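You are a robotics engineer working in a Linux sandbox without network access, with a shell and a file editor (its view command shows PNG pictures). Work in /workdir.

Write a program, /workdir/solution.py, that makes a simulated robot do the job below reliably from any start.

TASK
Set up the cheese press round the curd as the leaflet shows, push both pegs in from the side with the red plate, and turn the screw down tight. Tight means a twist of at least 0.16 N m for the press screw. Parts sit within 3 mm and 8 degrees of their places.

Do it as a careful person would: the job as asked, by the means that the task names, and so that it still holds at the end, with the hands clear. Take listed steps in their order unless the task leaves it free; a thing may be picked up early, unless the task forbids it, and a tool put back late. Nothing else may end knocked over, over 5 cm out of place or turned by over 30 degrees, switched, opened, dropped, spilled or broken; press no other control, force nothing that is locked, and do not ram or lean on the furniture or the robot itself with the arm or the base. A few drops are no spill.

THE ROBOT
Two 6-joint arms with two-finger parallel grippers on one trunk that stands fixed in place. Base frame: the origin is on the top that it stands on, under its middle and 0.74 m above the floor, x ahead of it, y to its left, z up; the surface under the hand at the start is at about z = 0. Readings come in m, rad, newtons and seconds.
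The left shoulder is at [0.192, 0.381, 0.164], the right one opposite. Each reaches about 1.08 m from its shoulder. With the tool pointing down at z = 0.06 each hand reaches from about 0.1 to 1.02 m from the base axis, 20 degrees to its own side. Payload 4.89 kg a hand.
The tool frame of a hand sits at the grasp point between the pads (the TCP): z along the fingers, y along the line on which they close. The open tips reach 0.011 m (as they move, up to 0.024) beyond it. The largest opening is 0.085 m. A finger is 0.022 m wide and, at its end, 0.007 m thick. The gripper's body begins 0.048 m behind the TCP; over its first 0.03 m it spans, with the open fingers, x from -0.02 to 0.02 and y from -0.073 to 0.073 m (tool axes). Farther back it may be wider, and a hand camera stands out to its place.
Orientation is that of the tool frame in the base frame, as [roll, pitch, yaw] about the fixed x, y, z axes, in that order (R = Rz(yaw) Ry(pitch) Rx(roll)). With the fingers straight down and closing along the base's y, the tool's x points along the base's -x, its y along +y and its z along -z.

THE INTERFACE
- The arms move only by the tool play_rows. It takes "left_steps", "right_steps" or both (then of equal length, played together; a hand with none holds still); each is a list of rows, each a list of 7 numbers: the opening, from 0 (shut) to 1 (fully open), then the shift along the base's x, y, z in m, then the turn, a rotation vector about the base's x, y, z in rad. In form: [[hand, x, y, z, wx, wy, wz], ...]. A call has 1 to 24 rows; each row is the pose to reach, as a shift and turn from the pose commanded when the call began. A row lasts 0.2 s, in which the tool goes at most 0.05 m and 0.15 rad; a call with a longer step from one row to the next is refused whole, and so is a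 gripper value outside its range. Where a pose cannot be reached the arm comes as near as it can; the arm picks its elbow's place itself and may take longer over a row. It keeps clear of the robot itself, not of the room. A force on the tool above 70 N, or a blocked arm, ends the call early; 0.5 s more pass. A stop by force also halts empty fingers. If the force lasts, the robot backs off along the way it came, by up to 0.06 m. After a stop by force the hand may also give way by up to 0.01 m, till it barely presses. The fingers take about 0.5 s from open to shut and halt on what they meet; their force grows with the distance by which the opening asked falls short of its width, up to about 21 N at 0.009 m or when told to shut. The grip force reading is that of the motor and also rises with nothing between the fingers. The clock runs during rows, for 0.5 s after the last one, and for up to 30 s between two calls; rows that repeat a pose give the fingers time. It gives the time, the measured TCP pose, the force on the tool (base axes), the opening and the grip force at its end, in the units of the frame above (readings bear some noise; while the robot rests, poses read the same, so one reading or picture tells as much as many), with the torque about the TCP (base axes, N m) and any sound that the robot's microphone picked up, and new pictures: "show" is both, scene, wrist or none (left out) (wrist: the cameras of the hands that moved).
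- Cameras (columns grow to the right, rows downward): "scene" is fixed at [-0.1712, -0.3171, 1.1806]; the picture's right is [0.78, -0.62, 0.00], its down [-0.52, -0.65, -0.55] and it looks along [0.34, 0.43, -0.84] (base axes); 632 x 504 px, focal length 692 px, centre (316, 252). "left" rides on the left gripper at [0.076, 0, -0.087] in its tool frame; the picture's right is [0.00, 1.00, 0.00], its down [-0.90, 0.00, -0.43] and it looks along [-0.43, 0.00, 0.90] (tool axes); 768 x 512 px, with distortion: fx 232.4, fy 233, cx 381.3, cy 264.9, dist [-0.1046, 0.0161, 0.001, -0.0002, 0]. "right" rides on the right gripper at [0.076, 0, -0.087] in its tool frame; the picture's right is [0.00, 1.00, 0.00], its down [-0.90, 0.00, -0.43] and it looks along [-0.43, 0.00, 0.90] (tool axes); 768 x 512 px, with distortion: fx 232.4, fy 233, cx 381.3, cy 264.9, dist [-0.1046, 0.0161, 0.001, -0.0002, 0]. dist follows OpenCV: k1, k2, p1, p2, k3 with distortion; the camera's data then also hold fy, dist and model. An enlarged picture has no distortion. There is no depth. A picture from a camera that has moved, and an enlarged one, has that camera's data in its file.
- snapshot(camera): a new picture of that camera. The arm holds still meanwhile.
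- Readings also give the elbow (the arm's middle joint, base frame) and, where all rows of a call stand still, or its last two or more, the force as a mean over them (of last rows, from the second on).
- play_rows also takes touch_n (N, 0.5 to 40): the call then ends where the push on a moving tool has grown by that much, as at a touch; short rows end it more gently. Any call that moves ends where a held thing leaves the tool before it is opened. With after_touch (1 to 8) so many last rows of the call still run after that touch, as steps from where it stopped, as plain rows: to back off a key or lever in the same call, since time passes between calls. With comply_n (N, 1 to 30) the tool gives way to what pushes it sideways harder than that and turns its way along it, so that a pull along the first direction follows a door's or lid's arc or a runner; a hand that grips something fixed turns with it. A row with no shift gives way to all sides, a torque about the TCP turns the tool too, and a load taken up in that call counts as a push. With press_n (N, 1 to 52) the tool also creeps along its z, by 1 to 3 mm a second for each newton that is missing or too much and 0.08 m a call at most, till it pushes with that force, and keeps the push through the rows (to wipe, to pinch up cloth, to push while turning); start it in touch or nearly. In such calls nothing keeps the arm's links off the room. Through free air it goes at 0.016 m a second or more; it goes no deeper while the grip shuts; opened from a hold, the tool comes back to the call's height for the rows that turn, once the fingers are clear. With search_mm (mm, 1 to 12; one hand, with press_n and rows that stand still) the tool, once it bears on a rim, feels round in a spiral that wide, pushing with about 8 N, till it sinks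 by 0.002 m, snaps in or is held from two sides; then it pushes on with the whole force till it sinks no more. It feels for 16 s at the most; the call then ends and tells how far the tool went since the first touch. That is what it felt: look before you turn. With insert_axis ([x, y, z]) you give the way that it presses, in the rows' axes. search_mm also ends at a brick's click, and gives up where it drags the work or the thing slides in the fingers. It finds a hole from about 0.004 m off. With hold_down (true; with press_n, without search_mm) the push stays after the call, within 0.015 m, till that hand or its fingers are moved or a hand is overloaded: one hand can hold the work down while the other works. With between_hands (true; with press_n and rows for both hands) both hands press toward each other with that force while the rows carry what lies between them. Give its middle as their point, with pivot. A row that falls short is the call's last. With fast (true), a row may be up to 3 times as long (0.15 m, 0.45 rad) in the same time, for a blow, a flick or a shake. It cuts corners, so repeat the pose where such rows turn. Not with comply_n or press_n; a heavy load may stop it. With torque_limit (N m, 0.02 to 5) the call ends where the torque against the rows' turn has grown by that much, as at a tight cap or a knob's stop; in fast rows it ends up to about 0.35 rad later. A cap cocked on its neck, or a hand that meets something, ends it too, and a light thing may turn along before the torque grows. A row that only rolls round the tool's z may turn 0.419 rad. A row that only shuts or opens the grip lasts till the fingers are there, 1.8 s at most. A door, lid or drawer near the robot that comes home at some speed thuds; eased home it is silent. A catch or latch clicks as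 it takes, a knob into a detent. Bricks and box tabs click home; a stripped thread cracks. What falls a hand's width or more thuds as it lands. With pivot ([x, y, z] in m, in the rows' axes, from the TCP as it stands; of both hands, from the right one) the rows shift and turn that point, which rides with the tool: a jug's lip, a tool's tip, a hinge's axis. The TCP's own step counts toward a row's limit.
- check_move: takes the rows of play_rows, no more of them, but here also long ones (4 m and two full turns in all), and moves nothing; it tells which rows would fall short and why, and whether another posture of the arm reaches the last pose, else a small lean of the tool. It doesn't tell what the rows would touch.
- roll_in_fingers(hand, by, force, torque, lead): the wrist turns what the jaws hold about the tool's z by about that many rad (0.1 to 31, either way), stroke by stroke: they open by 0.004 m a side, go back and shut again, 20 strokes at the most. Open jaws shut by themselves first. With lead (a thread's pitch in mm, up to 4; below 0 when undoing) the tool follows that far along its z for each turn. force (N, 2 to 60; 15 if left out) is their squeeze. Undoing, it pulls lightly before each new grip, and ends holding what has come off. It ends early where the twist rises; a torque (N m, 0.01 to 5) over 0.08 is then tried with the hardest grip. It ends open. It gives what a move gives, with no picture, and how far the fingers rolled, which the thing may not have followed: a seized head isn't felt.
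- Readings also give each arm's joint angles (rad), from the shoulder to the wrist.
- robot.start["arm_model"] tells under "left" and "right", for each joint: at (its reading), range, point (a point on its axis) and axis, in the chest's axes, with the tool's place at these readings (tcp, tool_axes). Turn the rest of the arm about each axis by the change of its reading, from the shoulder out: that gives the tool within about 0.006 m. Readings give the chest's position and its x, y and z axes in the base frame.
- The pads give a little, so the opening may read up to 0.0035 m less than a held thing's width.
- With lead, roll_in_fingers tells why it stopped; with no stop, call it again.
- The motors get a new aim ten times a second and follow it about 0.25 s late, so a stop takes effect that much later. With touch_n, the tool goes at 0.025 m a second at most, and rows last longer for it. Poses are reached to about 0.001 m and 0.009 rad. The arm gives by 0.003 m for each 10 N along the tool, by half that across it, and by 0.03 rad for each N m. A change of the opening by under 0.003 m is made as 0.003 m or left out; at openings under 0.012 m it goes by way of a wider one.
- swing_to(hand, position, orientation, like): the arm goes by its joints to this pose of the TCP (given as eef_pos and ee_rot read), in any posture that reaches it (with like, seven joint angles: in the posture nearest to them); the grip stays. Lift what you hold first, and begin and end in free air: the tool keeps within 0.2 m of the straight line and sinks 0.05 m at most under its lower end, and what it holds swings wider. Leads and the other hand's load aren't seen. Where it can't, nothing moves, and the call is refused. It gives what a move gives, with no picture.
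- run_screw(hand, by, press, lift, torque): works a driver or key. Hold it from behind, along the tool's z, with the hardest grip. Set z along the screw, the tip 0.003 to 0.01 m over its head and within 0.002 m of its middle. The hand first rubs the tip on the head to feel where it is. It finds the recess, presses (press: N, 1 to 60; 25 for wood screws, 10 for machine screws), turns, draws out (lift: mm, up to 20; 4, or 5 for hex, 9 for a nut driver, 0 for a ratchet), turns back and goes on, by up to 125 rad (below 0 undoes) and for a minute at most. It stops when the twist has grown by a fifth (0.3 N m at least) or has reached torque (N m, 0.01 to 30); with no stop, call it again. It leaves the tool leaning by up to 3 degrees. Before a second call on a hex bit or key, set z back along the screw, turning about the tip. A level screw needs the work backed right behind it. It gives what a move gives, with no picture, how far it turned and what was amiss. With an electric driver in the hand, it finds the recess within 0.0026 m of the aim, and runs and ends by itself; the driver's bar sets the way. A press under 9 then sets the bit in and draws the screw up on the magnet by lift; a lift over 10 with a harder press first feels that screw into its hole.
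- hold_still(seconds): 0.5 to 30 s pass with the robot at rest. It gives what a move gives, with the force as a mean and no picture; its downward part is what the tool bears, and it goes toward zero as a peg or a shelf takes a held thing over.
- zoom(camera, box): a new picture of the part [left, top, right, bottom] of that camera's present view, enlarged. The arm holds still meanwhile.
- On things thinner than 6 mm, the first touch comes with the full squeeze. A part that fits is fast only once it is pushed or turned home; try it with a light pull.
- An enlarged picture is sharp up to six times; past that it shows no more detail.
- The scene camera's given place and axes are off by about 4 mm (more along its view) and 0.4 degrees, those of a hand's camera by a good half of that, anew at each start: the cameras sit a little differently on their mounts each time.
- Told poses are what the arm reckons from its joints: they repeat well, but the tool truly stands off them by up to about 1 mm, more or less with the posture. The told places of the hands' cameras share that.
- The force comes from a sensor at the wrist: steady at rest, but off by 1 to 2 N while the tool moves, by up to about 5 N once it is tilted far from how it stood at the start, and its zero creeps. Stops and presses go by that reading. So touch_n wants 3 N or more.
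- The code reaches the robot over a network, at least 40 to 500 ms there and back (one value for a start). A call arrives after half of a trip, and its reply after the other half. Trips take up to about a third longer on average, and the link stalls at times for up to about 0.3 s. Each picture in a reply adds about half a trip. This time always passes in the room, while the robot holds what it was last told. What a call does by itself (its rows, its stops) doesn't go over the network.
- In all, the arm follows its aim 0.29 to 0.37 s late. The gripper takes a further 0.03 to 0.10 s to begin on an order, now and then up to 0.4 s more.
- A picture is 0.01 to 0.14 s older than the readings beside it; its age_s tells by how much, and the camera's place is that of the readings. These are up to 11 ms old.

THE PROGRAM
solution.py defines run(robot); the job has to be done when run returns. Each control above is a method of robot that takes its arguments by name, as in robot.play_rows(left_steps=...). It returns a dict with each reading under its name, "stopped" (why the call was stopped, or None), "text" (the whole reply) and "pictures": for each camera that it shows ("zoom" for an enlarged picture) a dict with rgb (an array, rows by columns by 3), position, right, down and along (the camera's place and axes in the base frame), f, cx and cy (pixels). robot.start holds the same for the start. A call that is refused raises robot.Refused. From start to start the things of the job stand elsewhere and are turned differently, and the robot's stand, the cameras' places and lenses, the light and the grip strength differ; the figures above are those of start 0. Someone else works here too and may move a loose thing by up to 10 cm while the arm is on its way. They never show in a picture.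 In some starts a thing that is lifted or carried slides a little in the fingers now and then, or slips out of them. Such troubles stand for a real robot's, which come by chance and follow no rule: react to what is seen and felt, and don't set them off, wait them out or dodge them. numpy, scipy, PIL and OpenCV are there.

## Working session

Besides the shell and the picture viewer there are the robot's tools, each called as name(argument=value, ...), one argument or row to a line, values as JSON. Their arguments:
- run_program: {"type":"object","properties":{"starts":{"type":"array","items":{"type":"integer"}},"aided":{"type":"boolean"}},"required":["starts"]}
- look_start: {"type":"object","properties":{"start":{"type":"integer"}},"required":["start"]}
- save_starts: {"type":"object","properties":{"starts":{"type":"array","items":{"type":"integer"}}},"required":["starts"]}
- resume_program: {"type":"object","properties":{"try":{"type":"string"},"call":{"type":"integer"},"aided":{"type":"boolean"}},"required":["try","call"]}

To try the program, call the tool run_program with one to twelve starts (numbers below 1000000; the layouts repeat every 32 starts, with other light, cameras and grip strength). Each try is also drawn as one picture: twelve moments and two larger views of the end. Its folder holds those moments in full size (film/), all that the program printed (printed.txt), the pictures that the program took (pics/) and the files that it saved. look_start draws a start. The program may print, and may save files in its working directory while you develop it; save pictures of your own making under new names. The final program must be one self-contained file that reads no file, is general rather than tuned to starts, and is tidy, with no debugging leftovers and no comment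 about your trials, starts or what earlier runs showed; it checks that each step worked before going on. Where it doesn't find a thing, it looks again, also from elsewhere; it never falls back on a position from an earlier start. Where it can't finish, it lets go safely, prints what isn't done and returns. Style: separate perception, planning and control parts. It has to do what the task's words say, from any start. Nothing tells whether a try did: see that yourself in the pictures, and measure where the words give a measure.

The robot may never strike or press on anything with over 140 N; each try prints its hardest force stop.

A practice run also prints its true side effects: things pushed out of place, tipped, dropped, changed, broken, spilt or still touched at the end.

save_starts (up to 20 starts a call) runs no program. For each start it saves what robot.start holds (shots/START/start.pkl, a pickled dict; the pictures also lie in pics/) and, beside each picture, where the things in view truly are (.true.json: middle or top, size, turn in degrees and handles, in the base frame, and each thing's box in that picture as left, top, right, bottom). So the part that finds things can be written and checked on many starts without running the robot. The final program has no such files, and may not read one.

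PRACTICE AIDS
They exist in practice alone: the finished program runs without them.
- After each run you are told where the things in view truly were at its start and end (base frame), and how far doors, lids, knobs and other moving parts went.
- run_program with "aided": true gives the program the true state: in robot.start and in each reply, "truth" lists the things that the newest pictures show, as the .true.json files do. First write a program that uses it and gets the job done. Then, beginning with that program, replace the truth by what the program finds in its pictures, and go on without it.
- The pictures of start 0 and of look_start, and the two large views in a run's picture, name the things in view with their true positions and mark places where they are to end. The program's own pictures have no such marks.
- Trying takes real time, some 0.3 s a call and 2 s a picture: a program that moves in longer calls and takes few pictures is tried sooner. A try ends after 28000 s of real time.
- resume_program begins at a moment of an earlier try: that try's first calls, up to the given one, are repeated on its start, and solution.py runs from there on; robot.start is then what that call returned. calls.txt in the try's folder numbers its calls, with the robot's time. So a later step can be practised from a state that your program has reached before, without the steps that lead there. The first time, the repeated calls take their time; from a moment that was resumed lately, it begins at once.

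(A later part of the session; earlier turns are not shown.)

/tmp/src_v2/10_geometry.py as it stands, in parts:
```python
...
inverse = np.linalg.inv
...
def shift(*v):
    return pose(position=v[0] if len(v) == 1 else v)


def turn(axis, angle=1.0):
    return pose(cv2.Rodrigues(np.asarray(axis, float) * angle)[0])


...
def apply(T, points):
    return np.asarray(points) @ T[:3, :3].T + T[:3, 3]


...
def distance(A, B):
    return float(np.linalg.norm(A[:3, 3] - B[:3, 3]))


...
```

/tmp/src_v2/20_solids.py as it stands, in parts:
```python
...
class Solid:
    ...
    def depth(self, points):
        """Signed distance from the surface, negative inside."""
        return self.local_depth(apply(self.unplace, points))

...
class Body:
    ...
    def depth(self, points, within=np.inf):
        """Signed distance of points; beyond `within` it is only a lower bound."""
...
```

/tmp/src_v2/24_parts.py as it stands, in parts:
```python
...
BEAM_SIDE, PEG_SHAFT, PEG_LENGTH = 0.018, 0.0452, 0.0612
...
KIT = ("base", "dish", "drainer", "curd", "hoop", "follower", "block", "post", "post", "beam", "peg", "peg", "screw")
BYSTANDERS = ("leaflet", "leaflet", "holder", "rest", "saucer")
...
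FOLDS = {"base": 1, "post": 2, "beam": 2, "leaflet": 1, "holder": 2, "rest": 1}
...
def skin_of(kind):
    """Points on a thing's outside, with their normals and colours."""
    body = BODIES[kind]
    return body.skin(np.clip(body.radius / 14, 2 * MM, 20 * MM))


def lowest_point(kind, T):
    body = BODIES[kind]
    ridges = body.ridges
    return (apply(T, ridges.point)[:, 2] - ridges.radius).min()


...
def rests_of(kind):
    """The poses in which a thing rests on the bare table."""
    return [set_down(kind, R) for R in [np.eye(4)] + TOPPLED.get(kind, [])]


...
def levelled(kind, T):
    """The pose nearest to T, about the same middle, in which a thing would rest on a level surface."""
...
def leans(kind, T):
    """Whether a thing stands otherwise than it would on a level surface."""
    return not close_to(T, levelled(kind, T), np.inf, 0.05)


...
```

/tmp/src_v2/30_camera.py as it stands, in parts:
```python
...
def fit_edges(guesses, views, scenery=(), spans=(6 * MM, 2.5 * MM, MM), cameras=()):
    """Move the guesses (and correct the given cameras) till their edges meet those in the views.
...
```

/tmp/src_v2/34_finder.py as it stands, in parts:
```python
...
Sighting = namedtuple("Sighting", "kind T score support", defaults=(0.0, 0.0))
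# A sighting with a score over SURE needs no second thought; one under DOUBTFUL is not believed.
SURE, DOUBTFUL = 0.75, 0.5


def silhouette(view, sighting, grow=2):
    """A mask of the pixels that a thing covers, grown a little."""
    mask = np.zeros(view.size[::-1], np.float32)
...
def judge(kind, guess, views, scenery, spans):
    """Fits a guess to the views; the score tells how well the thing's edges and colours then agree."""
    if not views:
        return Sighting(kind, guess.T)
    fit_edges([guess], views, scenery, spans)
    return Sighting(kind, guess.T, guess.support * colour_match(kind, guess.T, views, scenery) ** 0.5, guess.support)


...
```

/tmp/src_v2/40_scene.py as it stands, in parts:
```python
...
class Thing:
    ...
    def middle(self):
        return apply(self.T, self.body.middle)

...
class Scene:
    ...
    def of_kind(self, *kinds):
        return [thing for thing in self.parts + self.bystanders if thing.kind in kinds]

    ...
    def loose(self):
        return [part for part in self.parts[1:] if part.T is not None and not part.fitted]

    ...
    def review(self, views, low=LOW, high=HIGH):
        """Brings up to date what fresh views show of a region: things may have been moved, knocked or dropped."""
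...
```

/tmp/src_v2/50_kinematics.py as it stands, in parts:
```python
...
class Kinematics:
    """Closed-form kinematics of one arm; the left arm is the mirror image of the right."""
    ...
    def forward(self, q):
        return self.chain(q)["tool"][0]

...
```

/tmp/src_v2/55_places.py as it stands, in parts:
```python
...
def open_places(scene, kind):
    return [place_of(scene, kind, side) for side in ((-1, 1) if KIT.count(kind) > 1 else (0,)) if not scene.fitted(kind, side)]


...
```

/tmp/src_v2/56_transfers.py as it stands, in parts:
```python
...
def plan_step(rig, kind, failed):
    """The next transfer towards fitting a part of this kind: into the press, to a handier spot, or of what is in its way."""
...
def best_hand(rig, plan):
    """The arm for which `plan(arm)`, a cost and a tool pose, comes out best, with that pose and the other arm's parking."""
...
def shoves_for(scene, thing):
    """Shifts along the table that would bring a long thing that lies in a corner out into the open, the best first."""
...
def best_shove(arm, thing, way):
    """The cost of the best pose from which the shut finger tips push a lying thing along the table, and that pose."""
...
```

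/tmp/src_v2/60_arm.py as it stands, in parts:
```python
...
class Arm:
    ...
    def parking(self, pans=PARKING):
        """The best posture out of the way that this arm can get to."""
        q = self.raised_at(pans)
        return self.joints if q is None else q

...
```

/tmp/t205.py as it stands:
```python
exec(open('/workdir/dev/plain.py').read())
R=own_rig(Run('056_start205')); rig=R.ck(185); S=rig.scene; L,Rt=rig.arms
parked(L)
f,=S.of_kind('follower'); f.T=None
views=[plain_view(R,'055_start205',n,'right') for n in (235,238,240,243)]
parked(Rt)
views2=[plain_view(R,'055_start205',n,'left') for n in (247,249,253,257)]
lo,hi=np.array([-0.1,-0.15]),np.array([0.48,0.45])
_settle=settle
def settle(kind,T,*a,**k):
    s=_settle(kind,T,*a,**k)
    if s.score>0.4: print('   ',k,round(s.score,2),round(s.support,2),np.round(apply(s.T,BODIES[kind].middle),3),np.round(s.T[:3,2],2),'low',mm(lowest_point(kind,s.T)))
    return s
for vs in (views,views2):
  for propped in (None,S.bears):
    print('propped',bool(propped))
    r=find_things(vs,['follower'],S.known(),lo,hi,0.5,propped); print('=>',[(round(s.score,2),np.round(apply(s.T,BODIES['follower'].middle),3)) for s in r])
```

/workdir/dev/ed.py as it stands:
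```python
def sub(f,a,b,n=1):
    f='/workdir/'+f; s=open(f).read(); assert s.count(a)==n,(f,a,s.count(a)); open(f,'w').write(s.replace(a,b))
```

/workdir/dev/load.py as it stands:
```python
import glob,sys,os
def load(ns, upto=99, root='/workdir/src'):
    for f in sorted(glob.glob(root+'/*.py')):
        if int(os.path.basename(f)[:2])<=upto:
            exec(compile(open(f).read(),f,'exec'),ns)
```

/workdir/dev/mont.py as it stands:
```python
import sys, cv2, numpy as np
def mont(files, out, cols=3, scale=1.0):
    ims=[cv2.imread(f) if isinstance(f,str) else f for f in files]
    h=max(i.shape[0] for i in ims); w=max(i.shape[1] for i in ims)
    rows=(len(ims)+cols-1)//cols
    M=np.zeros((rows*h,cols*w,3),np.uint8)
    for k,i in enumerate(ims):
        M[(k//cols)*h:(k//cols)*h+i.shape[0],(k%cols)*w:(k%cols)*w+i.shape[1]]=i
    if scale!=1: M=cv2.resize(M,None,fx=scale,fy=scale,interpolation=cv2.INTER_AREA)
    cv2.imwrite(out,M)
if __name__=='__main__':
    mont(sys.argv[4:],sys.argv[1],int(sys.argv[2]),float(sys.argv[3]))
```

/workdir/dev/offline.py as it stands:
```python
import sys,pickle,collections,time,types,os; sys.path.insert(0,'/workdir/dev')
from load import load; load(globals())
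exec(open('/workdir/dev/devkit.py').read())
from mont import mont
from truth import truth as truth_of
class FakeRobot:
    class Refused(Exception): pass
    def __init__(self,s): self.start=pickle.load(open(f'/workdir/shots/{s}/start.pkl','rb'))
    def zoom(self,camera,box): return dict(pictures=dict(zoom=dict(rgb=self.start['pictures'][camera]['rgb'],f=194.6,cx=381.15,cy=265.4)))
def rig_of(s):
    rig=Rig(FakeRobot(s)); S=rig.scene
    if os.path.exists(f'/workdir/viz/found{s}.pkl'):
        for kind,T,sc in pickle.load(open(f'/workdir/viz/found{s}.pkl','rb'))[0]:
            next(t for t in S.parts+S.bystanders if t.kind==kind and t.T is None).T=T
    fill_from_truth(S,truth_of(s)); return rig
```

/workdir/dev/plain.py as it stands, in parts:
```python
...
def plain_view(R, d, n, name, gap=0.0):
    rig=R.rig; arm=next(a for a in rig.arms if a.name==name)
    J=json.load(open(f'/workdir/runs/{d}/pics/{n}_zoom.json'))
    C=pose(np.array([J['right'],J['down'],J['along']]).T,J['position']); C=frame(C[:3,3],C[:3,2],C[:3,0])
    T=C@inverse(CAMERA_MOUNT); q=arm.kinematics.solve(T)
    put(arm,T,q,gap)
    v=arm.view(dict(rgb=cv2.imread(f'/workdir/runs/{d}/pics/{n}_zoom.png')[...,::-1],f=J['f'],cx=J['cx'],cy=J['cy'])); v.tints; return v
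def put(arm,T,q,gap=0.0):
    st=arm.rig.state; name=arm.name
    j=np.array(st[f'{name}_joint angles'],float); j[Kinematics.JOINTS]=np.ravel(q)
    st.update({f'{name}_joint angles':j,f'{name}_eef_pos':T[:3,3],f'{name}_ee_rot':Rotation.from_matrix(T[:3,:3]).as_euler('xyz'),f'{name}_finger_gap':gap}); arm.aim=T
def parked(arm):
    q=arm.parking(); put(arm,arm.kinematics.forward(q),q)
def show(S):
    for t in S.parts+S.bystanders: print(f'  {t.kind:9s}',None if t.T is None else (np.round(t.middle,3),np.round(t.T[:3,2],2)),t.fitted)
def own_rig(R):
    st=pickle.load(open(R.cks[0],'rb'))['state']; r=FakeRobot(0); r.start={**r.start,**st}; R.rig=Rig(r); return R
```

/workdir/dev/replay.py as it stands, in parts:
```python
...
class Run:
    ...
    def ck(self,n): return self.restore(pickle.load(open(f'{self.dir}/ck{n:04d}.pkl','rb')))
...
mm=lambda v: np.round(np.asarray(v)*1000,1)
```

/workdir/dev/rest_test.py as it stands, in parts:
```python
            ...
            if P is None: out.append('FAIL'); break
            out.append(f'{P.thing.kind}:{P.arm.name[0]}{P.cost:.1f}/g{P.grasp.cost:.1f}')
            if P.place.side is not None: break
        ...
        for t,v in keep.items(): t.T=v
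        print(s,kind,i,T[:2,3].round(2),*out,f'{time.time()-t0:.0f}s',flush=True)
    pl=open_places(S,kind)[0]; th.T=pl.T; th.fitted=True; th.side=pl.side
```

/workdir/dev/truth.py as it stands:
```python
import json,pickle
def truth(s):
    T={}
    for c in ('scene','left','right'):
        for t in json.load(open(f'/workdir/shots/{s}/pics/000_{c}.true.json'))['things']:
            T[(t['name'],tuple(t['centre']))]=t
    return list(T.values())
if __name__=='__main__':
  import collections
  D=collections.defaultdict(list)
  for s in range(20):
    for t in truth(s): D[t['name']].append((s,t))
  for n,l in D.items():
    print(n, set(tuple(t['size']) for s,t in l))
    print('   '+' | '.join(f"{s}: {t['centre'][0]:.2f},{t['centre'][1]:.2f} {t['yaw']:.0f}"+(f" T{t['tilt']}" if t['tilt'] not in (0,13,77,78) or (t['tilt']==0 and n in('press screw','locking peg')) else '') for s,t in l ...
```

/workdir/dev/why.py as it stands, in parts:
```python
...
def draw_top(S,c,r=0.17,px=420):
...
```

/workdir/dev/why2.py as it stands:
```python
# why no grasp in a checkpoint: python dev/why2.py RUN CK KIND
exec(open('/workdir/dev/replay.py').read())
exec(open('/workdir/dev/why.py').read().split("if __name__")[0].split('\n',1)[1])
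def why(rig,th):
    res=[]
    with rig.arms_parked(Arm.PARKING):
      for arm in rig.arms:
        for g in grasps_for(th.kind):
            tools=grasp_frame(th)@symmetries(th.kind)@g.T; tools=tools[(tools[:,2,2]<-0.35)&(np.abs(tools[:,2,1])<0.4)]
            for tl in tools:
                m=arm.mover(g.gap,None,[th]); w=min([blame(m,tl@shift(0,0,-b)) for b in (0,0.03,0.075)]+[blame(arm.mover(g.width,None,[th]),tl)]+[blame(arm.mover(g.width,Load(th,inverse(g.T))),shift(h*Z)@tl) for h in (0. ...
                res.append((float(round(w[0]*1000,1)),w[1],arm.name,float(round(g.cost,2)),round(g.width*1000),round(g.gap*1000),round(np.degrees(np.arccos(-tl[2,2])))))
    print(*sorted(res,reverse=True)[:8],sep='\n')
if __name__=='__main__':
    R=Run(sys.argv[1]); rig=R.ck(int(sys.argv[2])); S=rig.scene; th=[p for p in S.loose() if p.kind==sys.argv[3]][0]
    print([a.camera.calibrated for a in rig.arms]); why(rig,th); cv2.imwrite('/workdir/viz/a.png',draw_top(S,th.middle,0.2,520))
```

```bash
cd /workdir && cat dev/why.py; cat > /tmp/t201.py <<'EOF'
exec(open('/workdir/dev/plain.py').read())
src=open('/workdir/dev/why2.py').read(); exec(src[src.index("exec(open('/workdir/dev/why.py"):src.index("if __name__=='__main__':\n    R=")])
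R=own_rig(Run('056_start201')); rig=R.ck(364); S=rig.scene; L,Rt=rig.arms
parked(L); parked(Rt)
peg,=[p for p in S.loose() if p.kind=='peg']; peg.T=None
pics=[int(os.path.basename(p).split('_')[0]) for p in sorted(glob.glob('/workdir/runs/055_start201/pics/*_zoom.png'))][-4:]
views=[plain_view(R,'055_start201',n,'left') for n in pics]
spot=np.array([0.445,0.022,0.007])
S.review(views, np.maximum(spot - [0.3, 0.3, 1], S.LOW), np.minimum(spot + [0.3, 0.3, 1], S.HIGH))
show(S); parked(L)
print('peg in base frame',mm(apply(inverse(S.base.T),apply(peg.T,[[0,0,0],[0,0,PEG_LENGTH]]))))
why(rig,peg)
ws=shoves_for(S,peg); print([mm(w) for w in ws])
for w in ws[:10]:
    c=best_hand(rig, lambda arm: best_shove(arm, peg, w)); print(mm(w), c and c[0].name)
pickle.dump(peg.T,open('/tmp/peg201.pkl','wb'))
cv2.imwrite('/tmp/m.png',draw_top(S,peg.middle,0.25,600))
EOF
python /tmp/t201.py
```

```text
exec(open('/workdir/dev/offline.py').read())
def setq(arm,q):
    a=np.array(arm.rig.state[arm.name+'_joint angles'],float); a[Kinematics.JOINTS]=q; arm.rig.state[arm.name+'_joint angles']=a
def draw_top(S,c,r=0.17,px=420):
    im=np.full((px,px,3),255,np.uint8); P=lambda p:((np.asarray(p)[...,:2]-c[:2])/r*px/2+px/2)[...,::-1].astype(np.int32)
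    if S.clutter is not None:
        g=np.stack(np.meshgrid(np.linspace(-r,r,px)+c[0],np.linspace(-r,r,px)+c[1],[0.004],indexing='ij'),-1).reshape(-1,3)
        im[(ndimage.map_coordinates(S.clutter,((g-S.LOW)/S.CELL).T,order=1,mode='nearest')<0).reshape(px,px)]=(200,230,200)
    for t in S.known():
        for so in t.body.solids: cv2.polylines(im,[cv2.convexHull(P(apply(t.T,so.hull)))],True,(0,0,0),1)
        cv2.putText(im,t.kind,tuple(map(int,P(t.middle))),0,0.4,(255,0,0))
    for b in ((0.06,0.42),(0.06,-0.42)): cv2.circle(im,tuple(map(int,P(b))),int(0.078/r*px/2),(0,0,255))
    return im
def blame(m,T):
    q=m.kinematics.solve(T[None])
    if np.isnan(q).any(): return -1,'ik'
    c,r,mg=m.spheres(q); room=m.room(q,8)[0]; need=r+mg; best=(9,'')
    for t in m.scene.known(m.ignore):
        d=t.body.depth(apply(inverse(t.T),c[0]))-need; i=np.argmin(d); best=min(best,(d[i],f'{t.kind}#{i-45}r{r[i]*1000:.0f}'))
    d=8*(c[0,:,2]-need); i=np.argmin(d); best=min(best,(d[i],f'floor#{i-45}'))
    return room,(best[1] if abs(best[0]-room)<1e-3 else 'robot/clutter')
if __name__=='__main__':
  ims=[]
  for spec in sys.argv[1:]:
    s,want=spec.split(','); rig=rig_of(int(s)); S=rig.scene
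    for arm in rig.arms: setq(arm,arm.parking())
    for kind in KIT[1:]:
        things=[t for t in S.parts if t.kind==kind and not t.fitted and t.T is not None]; places=open_places(S,kind)
        if kind==want:
            for th in things:
                if plan_transfer(rig.arms,[th],places): continue
                res=[]
                for arm in rig.arms:
                    for g in grasps_for(kind):
                        T=th.T
                        if kind not in FOLDS and abs(T[2,2])<0.9: T=frame(T[:3,3],T[:3,2],Z)
                        tools=T@symmetries(kind)@g.T; tools=tools[(tools[:,2,2]<-0.35)&(np.abs(tools[:,2,1])<0.4)]
                        for tl in tools:
                            m=arm.mover(g.gap,None,[th]); w=min([blame(m,tl@shift(0,0,-b)) for b in (0,0.03,0.075)]+[blame(arm.mover(g.width,None,[th]),tl)])
                            res.append((round(w[0]*1000,1),w[1],arm.name,round(g.cost,2)))
                print(s,kind,np.round(th.middle,3),*sorted(res,reverse=True)[:5]); ims.append(draw_top(S,th.middle))
            break
        th=things[0]; th.T=places[0].T; th.fitted=True; th.side=places[0].side
  mont(ims,'/workdir/viz/a.png',4,1)
  base      (array([0.367, 0.013, 0.022]), array([-0.,  0.,  1.])) False
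  dish      (array([0.367, 0.013, 0.049]), array([0., 0., 1.])) True
  drainer   (array([0.367, 0.012, 0.049]), array([0., 0., 1.])) True
  curd      (array([0.366, 0.012, 0.063]), array([0., 0., 1.])) True
  hoop      (array([0.367, 0.012, 0.071]), array([ 0., -0.,  1.])) True
  follower  (array([0.367, 0.013, 0.098]), array([-0.,  0.,  1.])) True
  block     (array([0.367, 0.013, 0.116]), array([-0., -0.,  1.])) True
  post      (array([0.356, 0.1  , 0.107]), array([ 0., -0.,  1.])) True
  post      (array([ 0.378, -0.075,  0.109]), array([-0.,  0.,  1.])) True
  beam      (array([0.366, 0.012, 0.168]), array([0., 0., 1.])) True
  peg       (array([0.358, 0.099, 0.182]), array([0.99, 0.14, 0.  ])) True
  peg       (array([0.445, 0.022, 0.007]), array([ 0.19, -0.97,  0.11])) False
  screw     (array([ 0.391, -0.172,  0.014]), array([-0.21, -0.95,  0.24])) False
  leaflet   (array([0.624, 0.077, 0.135]), array([ 0., -0.,  1.])) False
  leaflet   None False
  holder    (array([ 0.452, -0.234,  0.017]), array([-0., -0.,  1.])) False
  rest      (array([ 0.26 , -0.34 ,  0.007]), array([0., 0., 1.])) False
  saucer    (array([0.411, 0.337, 0.005]), array([0.  , 0.01, 1.  ])) False
peg in base frame [[ 29.6 -76.6   2.1]
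 [-31.1 -80.6   9. ]]
(-6.8, 'block#218r22', 'right', 5.15, 61, 65, 0)
(-6.8, 'block#218r22', 'right', 4.15, 61, 68, 0)
(-6.8, 'block#218r22', 'right', 3.65, 61, 79, 0)
(-6.8, 'block#218r22', 'left', 5.15, 61, 65, 0)
(-6.8, 'block#218r22', 'left', 4.15, 61, 68, 0)
(-6.8, 'block#218r22', 'left', 3.65, 61, 79, 0)
(-7.1, 'base#99r3', 'right', 5.09, 8, 12, 41)
(-7.1, 'base#99r3', 'right', 4.74, 8, 12, 23)
[array([ 41.6, -27.8,   0. ]), array([27.8, 41.6,  0. ]), array([29.4,  5.9,  0. ]), array([41.7, 62.4,  0. ]), array([49. ,  9.8,  0. ]), array([ 24.9, -16.7,   0. ]), array([16.7, 24.9,  0. ]), array([  21.5, -107.9,    0. ]), array([ 62.4, -41.7,   0. ]), array([ 14.7, -73.6,   0. ]), array([  9.8, -49. ,   0. ]), array([  5.9, -29.4,   0. ]), array([61.1, 91.5,  0. ]), array([73.6, 14.7,  0. ])]
[ 41.6 -27.8   0. ] None
[27.8 41.6  0. ] None
[29.4  5.9  0. ] None
[41.7 62.4  0. ] None
[49.   9.8  0. ] None
[ 24.9 -16.7   0. ] None
[16.7 24.9  0. ] None
[  21.5 -107.9    0. ] None
[ 62.4 -41.7   0. ] None
[ 14.7 -73.6   0. ] None
```

```bash
cd /workdir && cat > dev/mc.py <<'EOF'
# dropped parts at random, often in touch with things: is there a way on?  python dev/mc.py make OUT kinds n | run FILE.. 
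exec(open('/workdir/dev/offline.py').read())
from scipy.optimize import minimize
def setq(arm,q):
    a=np.array(arm.rig.state[arm.name+'_joint angles'],float); a[Kinematics.JOINTS]=q; arm.rig.state[arm.name+'_joint angles']=a
    T=arm.kinematics.forward(q); arm.rig.state[arm.name+'_eef_pos']=T[:3,3]; arm.rig.state[arm.name+'_ee_rot']=Rotation.from_matrix(T[:3,:3]).as_euler('xyz')
RIGS={}
def stage(s,kind,second):
    if s not in RIGS:
        rig=rig_of(s); RIGS[s]=rig,[t.T for t in rig.scene.parts+rig.scene.bystanders]
        for arm in rig.arms: setq(arm,arm.parking())
    rig,Ts=RIGS[s]; S=rig.scene
    for t,T in zip(S.parts+S.bystanders,Ts): t.T,t.fitted,t.side=T,False,0
    S.left_edge=max(S.of_kind('saucer')[0].middle[1]+0.22,0.45) if S.of_kind('saucer')[0].T is not None else 0.55
    k=KIT.index(kind)+(second if KIT.count(kind)>1 else 0)
    for i,th in enumerate(S.parts[1:k],1):
        pl=open_places(S,th.kind)[(s+i)%2 if len(open_places(S,th.kind))>1 else 0]; th.T=pl.T; th.fitted=True; th.side=pl.side
    return rig,S,S.parts[k]
def make(kind,rng):
    while True:
        s=int(rng.integers(20)); second=int(rng.integers(2)); rig,S,th=stage(s,kind,second)
        if th.T is None or S.base.T is None: continue
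        rests=rests_of(kind); i=int(rng.integers(len(rests)))
        if kind in('peg','screw'): i=1
        if kind=='post' and i==0: i=1
        goal=open_places(S,kind)[0].T[:2,3]; rolls=abs(rests[i][2,2])<0.9 and kind not in FOLDS
        p=th.middle[:2]+min(rng.uniform(0,1.2),1)*(goal-th.middle[:2])+rng.normal(0,0.06 if rolls else 0.03,2)
        P0=apply(rests[i],skin_of(kind)[0][::3])
        def pose_at(v): return shift(v[0]/10,v[1]/10,0)@turn(Z,v[2])
        def free(v):
            P=apply(pose_at(v),P0); return np.minimum(S.distance(P,0.02,[th]),np.min([c.depth(P) for c in S.stand],0))
        for _ in range(300):
            v=np.array([*(10*(p+rng.normal(0,0.003*_**0.8,2))),rng.uniform(0,7)])
            if free(v).min()>0.001: break
        else: continue
        gap=rng.uniform(0.0003,0.004); step=0.1
        for _ in range(120):
            w=v+rng.normal(0,1,3)*[step,step,3*step]*rng.uniform(0,1)**2
            if np.linalg.norm(w[:2]/10-p)<np.linalg.norm(v[:2]/10-p) and free(w).min()>gap: v=w
        T=pose_at(v)@rests[i]
        if 0<apply(T,th.body.middle)[0]<0.68 and T[1,3]<S.left_edge-0.02: return dict(s=s,kind=kind,second=second,T=T,rest=i,gap=free(v).min())
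def solve(case):
    rig,S,th=stage(case['s'],case['kind'],case['second']); th.T=case['T']; kind=th.kind; out=[]
    for other in S.loose():
        if other.kind==kind and other is not th and 0: pass
    for k in range(7):
        others=[o for o in S.loose() if o.kind==kind and o is not th]
        P=plan_any(rig,kind) if 'plan_any' in globals() else plan_step(rig,kind,[])
        if P is None:
            if not sim_shove(rig,th,out): return False,out
            continue
        out.append(f'{P.thing.kind}:{P.arm.name[0]}{P.cost:.1f}/g{P.grasp.cost:.1f}')
        P.thing.T=P.place.T
        if P.place.side is not None:
            P.thing.fitted,P.thing.side=True,P.place.side
            if P.thing is th: return True,out
        elif leans(P.thing.kind,P.thing.T): T2=levelled(P.thing.kind,P.thing.T); P.thing.T=shift(-lowest_point(P.thing.kind,T2)*Z)@T2
    return False,out+['loop']
def sim_shove(rig,th,out):
    for way in shoves_for(rig.scene,th)[:10]:
        if best_hand(rig,lambda arm: best_shove(arm,th,way)):
            th.T=shift(way)@th.T; out.append(f'shove{np.linalg.norm(way)*1000:.0f}'); return True
    return False
if os.path.exists('/workdir/dev/mc_hooks.py'): exec(open('/workdir/dev/mc_hooks.py').read())
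if __name__=='__main__':
    if sys.argv[1]=='make':
        rng=np.random.default_rng(int(sys.argv[5]) if sys.argv[5:] else 0)
        pickle.dump([make(k,rng) for k in sys.argv[3].split(',') for _ in range(int(sys.argv[4]))],open(sys.argv[2],'wb'))
    else:
        cases=pickle.load(open(sys.argv[2],'rb')); ids=eval(sys.argv[3]) if sys.argv[3:] else range(len(cases))
        for i in ids:
            if i>=len(cases): break
            c=cases[i]; t0=time.time(); ok,out=solve(c)
            print(i,'ok  ' if ok else 'FAIL',c['s'],c['kind'],c['rest'],c['T'][:2,3].round(2),f"gap{c['gap']*1000:.0f}",*out,f'{time.time()-t0:.0f}s',flush=True)
EOF
mkdir -p /tmp/mc; (time python dev/mc.py make /tmp/mc/a.pkl peg 60) 2>&1 | tail -4 &
cat > /tmp/low.py <<'EOF'
exec(open('/workdir/dev/replay.py').read())
lows=collections.defaultdict(list)
for d in sorted(glob.glob('/workdir/runs/0[345]*/looks.pkl')):
    with open(d,'rb') as f:
        best={}
        while True:
            try: l=pickle.load(f)
            except Exception: break
            for k,v in zip(KIT+BYSTANDERS,l['things']):
                if v[0] is not None: best[k]=min(best.get(k,1),lowest_point(k,v[0]))
        for k,v in best.items(): lows[k].append((round(v*1000,1),d.split('/')[-2]))
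for k,v in lows.items(): print(k,len(v),sorted(v)[:4])
EOF
python /tmp/low.py; wait
```

```text
post 65 [(np.float64(-4.9), '056_start201'), (np.float64(-3.4), '040_start97'), (np.float64(-3.1), '041_start105'), (np.float64(-2.9), '036_start12')]
base 65 [(np.float64(-1.0), '036_start12'), (np.float64(-1.0), '040_start108'), (np.float64(-1.0), '040_start97'), (np.float64(-0.9), '035_start15')]
dish 65 [(np.float64(-3.1), '041_start109'), (np.float64(-2.7), '035_start17'), (np.float64(-2.7), '036_start13'), (np.float64(-2.7), '040_start104')]
drainer 65 [(np.float64(-2.5), '052_start55'), (np.float64(-1.9), '032_start8'), (np.float64(-1.6), '041_start105'), (np.float64(-1.5), '035_start17')]
curd 65 [(np.float64(-1.3), '039_start71'), (np.float64(-0.9), '038_start32'), (np.float64(-0.9), '052_start55'), (np.float64(-0.8), '039_start67')]
hoop 65 [(np.float64(-2.7), '041_start111'), (np.float64(-1.2), '052_start55'), (np.float64(-1.1), '035_start15'), (np.float64(-1.1), '039_start67')]
follower 65 [(np.float64(-1.5), '036_start16'), (np.float64(-1.2), '040_start97'), (np.float64(-1.2), '041_start109'), (np.float64(-1.2), '041_start111')]
block 65 [(np.float64(-1.5), '040_start97'), (np.float64(-1.2), '041_start111'), (np.float64(-0.9), '038_start33'), (np.float64(-0.9), '040_start100')]
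beam 65 [(np.float64(-2.1), '052_start55'), (np.float64(-1.5), '040_start107'), (np.float64(-0.9), '032_start5'), (np.float64(-0.9), '039_start71')]
peg 65 [(np.float64(-2.4), '036_start13'), (np.float64(-2.1), '040_start96'), (np.float64(-2.1), '040_start97'), (np.float64(-2.0), '032_start5')]
screw 65 [(np.float64(-3.8), '035_start6'), (np.float64(-3.2), '034_start5'), (np.float64(-3.0), '040_start101'), (np.float64(-2.9), '041_start112')]
leaflet 53 [(np.float64(-6.7), '038_start39'), (np.float64(-4.9), '041_start105'), (np.float64(-3.8), '038_start32'), (np.float64(-3.0), '040_start108')]
holder 65 [(np.float64(-2.5), '040_start96'), (np.float64(-2.3), '032_start3'), (np.float64(-2.3), '037_start16'), (np.float64(-2.3), '038_start43')]
rest 65 [(np.float64(-2.7), '032_start5'), (np.float64(-2.2), '040_start100'), (np.float64(-2.2), '047_start100'), (np.float64(-1.9), '032_start8')]
saucer 65 [(np.float64(-1.3), '039_start78'), (np.float64(-1.0), '039_start67'), (np.float64(-0.9), '039_start64'), (np.float64(-0.9), '040_start107')]

real	0m9.519s
user	0m8.616s
sys	0m0.622s
```

```bash
cd /workdir && cat > /tmp/e.py <<'EOF'
exec(open('/workdir/dev/ed.py').read())
sub('src/34_finder.py','''    if not views:
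        return Sighting(kind, guess.T)
    fit_edges([guess], views, scenery, spans)
    return''','''    if views:
        fit_edges([guess], views, scenery, spans)
    if not views or lowest_point(kind, guess.T) < -SUNK:
        return Sighting(kind, guess.T)
    return''')
sub('src/34_finder.py','''SURE, DOUBTFUL = 0.75, 0.5
''','''SURE, DOUBTFUL = 0.75, 0.5

# A fit that reaches so far into the table is wrong, however well its visible edges agree.
SUNK = 0.01
''')
EOF
python /tmp/e.py; cat dev/load.py; python /tmp/t205.py | grep "=>"; export OMP_NUM_THREADS=1; (timeout 550 python dev/mc.py run /tmp/mc/a.pkl "range(0,60,2)" > /tmp/mc/a0.txt 2>&1 &  timeout 550 python dev/mc.py run /tmp/mc/a.pkl "range(1,60,2)" > /tmp/mc/a1.txt 2>&1; wait); sort -n /tmp/mc/a[01].txt | cut -c1-150
```

```text
import glob,sys,os
def load(ns, upto=99, root='/workdir/src'):
    for f in sorted(glob.glob(root+'/*.py')):
        if int(os.path.basename(f)[:2])<=upto:
            exec(compile(open(f).read(),f,'exec'),ns)
=> [(np.float64(0.66), array([0.179, 0.148, 0.017]))]
=> [(np.float64(0.66), array([0.179, 0.148, 0.017]))]
=> [(np.float64(0.67), array([0.179, 0.147, 0.016]))]
=> [(np.float64(0.67), array([0.179, 0.147, 0.016]))]
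0 ok   17 peg 1 [ 0.31 -0.36] gap13 peg:r5.8/g2.5 peg:r2.6/g0.3 16s
1 ok   5 peg 1 [0.41 0.03] gap3 peg:l5.5/g0.7 shove75 peg:r1.5/g0.3 53s
2 ok   12 peg 1 [ 0.49 -0.27] gap51 peg:r1.5/g0.3 2s
3 FAIL 9 peg 1 [ 0.39 -0.17] gap1 peg:r1.6/g0.3 31s
4 ok   19 peg 1 [ 0.23 -0.06] gap189 peg:l1.5/g0.3 1s
5 ok   8 peg 1 [ 0.21 -0.27] gap122 peg:r2.4/g0.3 peg:r4.5/g0.7 15s
6 ok   6 peg 1 [ 0.41 -0.14] gap13 peg:r1.5/g0.3 peg:r2.5/g1.1 5s
7 FAIL 4 peg 1 [0.44 0.06] gap3 peg:r1.5/g0.3 39s
8 ok   10 peg 1 [ 0.31 -0.26] gap43 peg:l1.6/g0.3 1s
9 ok   14 peg 1 [ 0.31 -0.02] gap6 peg:l1.5/g0.3 3s
10 ok   0 peg 1 [0.46 0.39] gap18 peg:l1.4/g0.3 peg:l6.7/g1.8 20s
11 ok   3 peg 1 [0.48 0.42] gap14 peg:l5.1/g2.0 peg:l2.3/g0.3 13s
12 ok   12 peg 1 [ 0.15 -0.13] gap3 peg:r2.3/g1.1 screw:r3.8/g0.4 peg:r2.6/g0.3 26s
13 ok   3 peg 1 [0.27 0.26] gap9 peg:r9.5/g2.9 peg:l4.0/g0.0 50s
14 ok   16 peg 1 [ 0.47 -0.01] gap6 peg:r3.9/g0.3 peg:l4.7/g2.4 peg:r1.5/g0.3 19s
15 ok   18 peg 1 [ 0.18 -0.02] gap70 peg:l2.3/g0.3 3s
16 FAIL 8 peg 1 [ 0.27 -0.  ] gap1 peg:r2.4/g0.3 38s
17 ok   17 peg 1 [0.45 0.04] gap14 peg:l8.9/g3.7 peg:l2.6/g0.3 49s
18 ok   9 peg 1 [ 0.31 -0.21] gap17 peg:r3.2/g0.8 peg:r2.0/g0.3 9s
19 FAIL 16 peg 1 [ 0.56 -0.14] gap5 peg:r3.9/g0.3 35s
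20 ok   0 peg 1 [0.21 0.05] gap165 peg:l1.4/g0.3 1s
21 ok   10 peg 1 [ 0.36 -0.16] gap3 peg:r1.8/g0.3 1s
22 ok   19 peg 1 [0.41 0.15] gap23 peg:l1.5/g0.3 1s
23 ok   13 peg 1 [ 0.63 -0.09] gap31 peg:l5.3/g1.8 9s
24 ok   2 peg 1 [ 0.26 -0.21] gap165 peg:r2.3/g0.3 3s
25 ok   1 peg 1 [ 0.43 -0.13] gap25 peg:r1.7/g0.3 peg:l2.4/g0.3 5s
26 ok   7 peg 1 [ 0.28 -0.14] gap200 peg:l1.5/g0.3 4s
27 FAIL 0 peg 1 [0.29 0.3 ] gap1 peg:l1.4/g0.3 30s
28 ok   10 peg 1 [0.34 0.17] gap1 peg:r2.9/g0.7 peg:r1.3/g0.3 shove75 peg:r1.5/g0.3 42s
29 ok   15 peg 1 [ 0.26 -0.27] gap21 peg:r3.7/g1.1 peg:r4.3/g0.8 27s
30 FAIL 5 peg 1 [ 0.33 -0.08] gap3 34s
31 ok   4 peg 1 [ 0.09 -0.07] gap65 peg:l1.5/g0.3 3s
32 FAIL 15 peg 1 [0.27 0.03] gap4 peg:r3.7/g1.1 41s
33 FAIL 2 peg 1 [ 0.41 -0.27] gap2 27s
34 FAIL 1 peg 1 [ 0.32 -0.06] gap3 peg:r1.7/g0.3 38s
35 ok   3 peg 1 [0.46 0.26] gap32 peg:l1.5/g0.3 peg:l3.9/g0.0 11s
36 ok   9 peg 1 [ 0.38 -0.28] gap13 peg:r6.0/g1.8 14s
37 ok   1 peg 1 [0.25 0.04] gap3 peg:r1.7/g0.3 peg:r1.8/g0.3 3s
38 ok   0 peg 1 [ 0.13 -0.06] gap93 peg:l1.6/g0.3 1s
39 ok   6 peg 1 [ 0.39 -0.23] gap2 peg:r2.8/g0.3 6s
40 FAIL 18 peg 1 [ 0.38 -0.  ] gap3 peg:r2.5/g0.3 37s
41 ok   15 peg 1 [0.26 0.08] gap221 peg:l1.5/g0.3 2s
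42 ok   13 peg 1 [0.43 0.24] gap3 shove30 peg:l7.4/g2.8 peg:l2.3/g0.3 62s
43 ok   1 peg 1 [ 0.42 -0.33] gap2 shove75 peg:r2.3/g1.1 20s
44 ok   3 peg 1 [ 0.59 -0.06] gap110 peg:l1.3/g0.3 2s
45 ok   17 peg 1 [ 0.37 -0.29] gap21 peg:r2.9/g0.3 peg:r3.4/g0.0 4s
46 ok   16 peg 1 [ 0.22 -0.18] gap208 peg:r4.2/g0.8 5s
47 ok   13 peg 1 [ 0.59 -0.13] gap95 peg:r2.6/g0.3 2s
48 ok   14 peg 1 [0.41 0.07] gap17 peg:l1.5/g0.3 peg:l4.6/g0.5 16s
49 FAIL 14 peg 1 [0.36 0.1 ] gap2 peg:l1.5/g0.3 35s
50 ok   7 peg 1 [0.3  0.01] gap2 peg:r1.5/g0.3 peg:r1.9/g0.3 4s
51 FAIL 0 peg 1 [0.36 0.19] gap2 32s
52 ok   4 peg 1 [ 0.1  -0.05] gap27 peg:r1.5/g0.3 peg:r4.7/g2.4 peg:r1.5/g0.3 14s
53 ok   9 peg 1 [ 0.3  -0.08] gap13 peg:r1.5/g0.3 2s
54 ok   0 peg 1 [0.26 0.09] gap190 peg:l1.4/g0.3 1s
55 FAIL 9 peg 1 [ 0.3  -0.04] gap4 37s
56 ok   2 peg 1 [ 0.27 -0.24] gap195 peg:r1.6/g0.3 1s
58 ok   5 peg 1 [ 0.49 -0.1 ] gap3 peg:l1.9/g0.3 1s
```

```bash
cd /workdir && cat > dev/mc_draw.py <<'EOF'
import sys; A=sys.argv[1:]; __name__='x'
exec(open('/workdir/dev/mc.py').read())
exec(open('/workdir/dev/why.py').read().split("if __name__")[0].split('\n',3)[3])
cases=pickle.load(open(A[0],'rb')); ims=[]
for i in eval(A[1]):
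    c=cases[i]; rig,S,th=stage(c['s'],c['kind'],c['second']); th.T=c['T']
    im=draw_top(S,th.middle,0.2,340); cv2.putText(im,str(i),(5,18),0,0.6,(0,0,255),2); cv2.rectangle(im,(0,0),(339,339),(128,128,128)); ims.append(im)
mont(ims,'/tmp/m.png',5,1)
EOF
python dev/mc_draw.py /tmp/mc/a.pkl "[3,7,16,19,27,30,32,33,34,40,49,51,55]"
```

```text
(no output)
```

View /tmp/m.png

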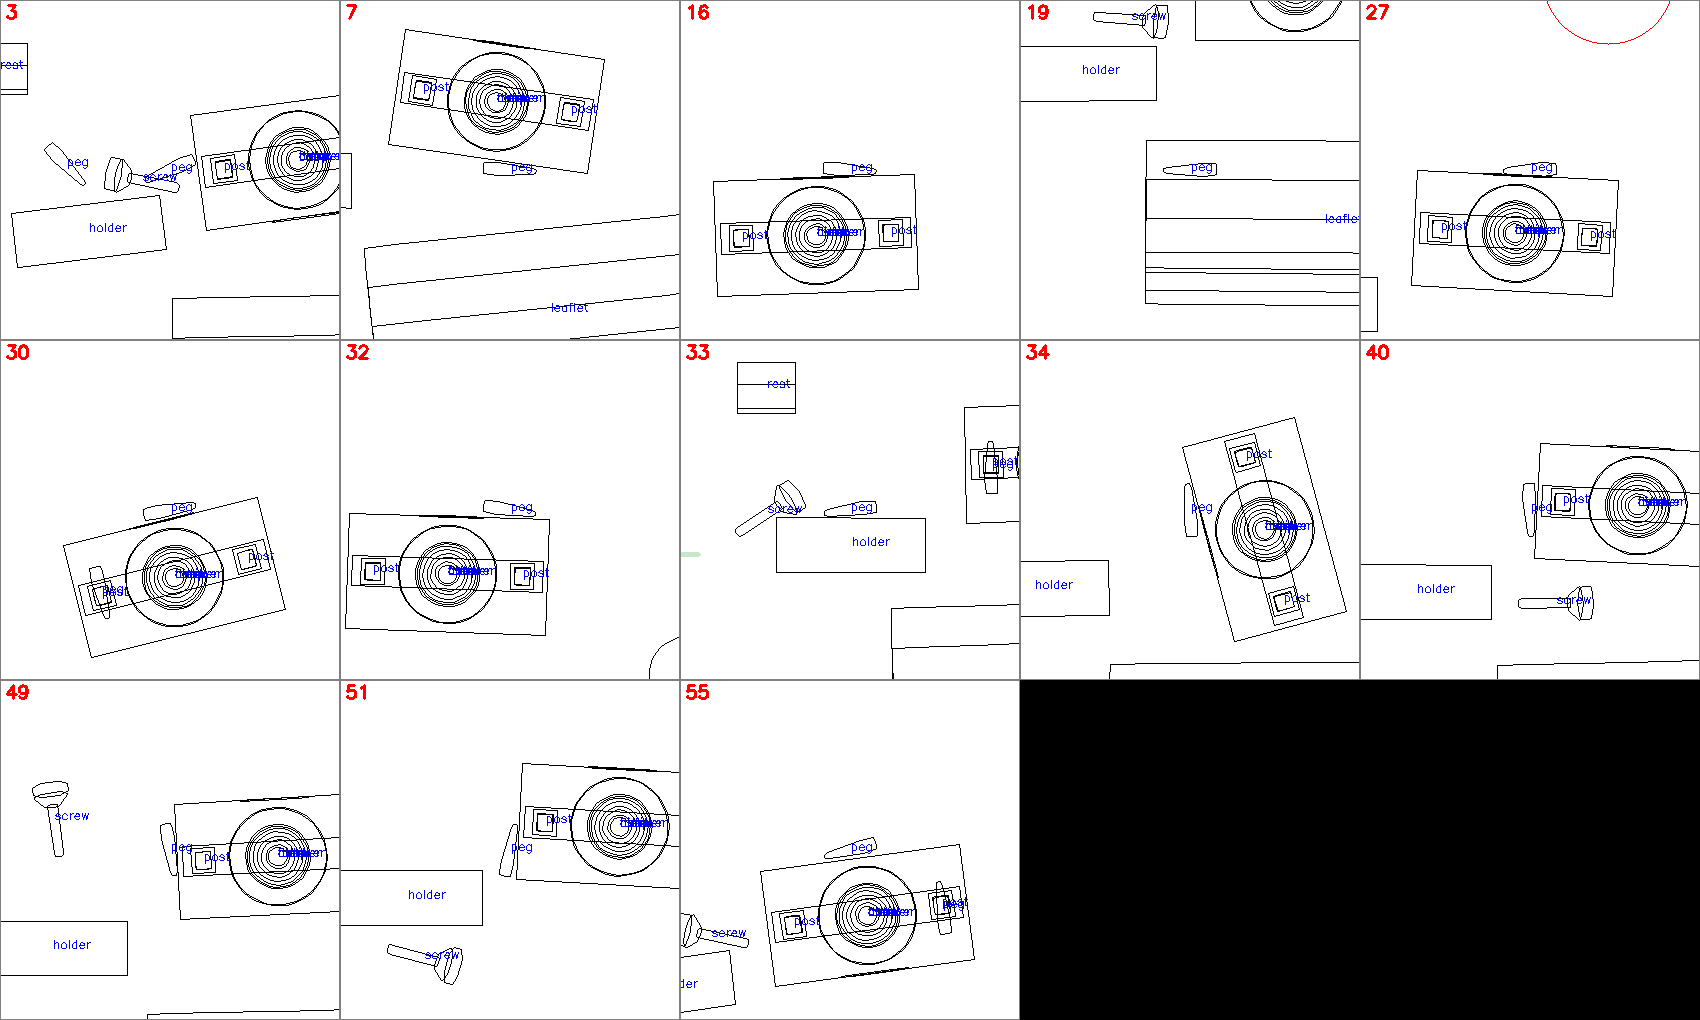

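```bash
cd /workdir; export OMP_NUM_THREADS=1; python dev/mc.py make /tmp/mc/b.pkl screw,post,beam,block,follower,hoop,curd,drainer,dish 20 && (nohup python dev/mc.py run /tmp/mc/b.pkl "range(0,180,2)" > /tmp/mc/b0.txt 2>&1 & nohup python dev/mc.py run /tmp/mc/b.pkl "range(1,180,2)" > /tmp/mc/b1.txt 2>&1 & wait); sort -n /tmp/mc/b[01].txt | grep FAIL | cut -c1-150; sort -n /tmp/mc/b[01].txt | awk '{n[$4]++; if($2=="FAIL")f[$4]++} END{for(k in n)print k,f[k]+0,n[k]}'
```

```text
Still running in the background as job /tmp/bash_jobs.1000/65d936c8199b (pid 4280).
```

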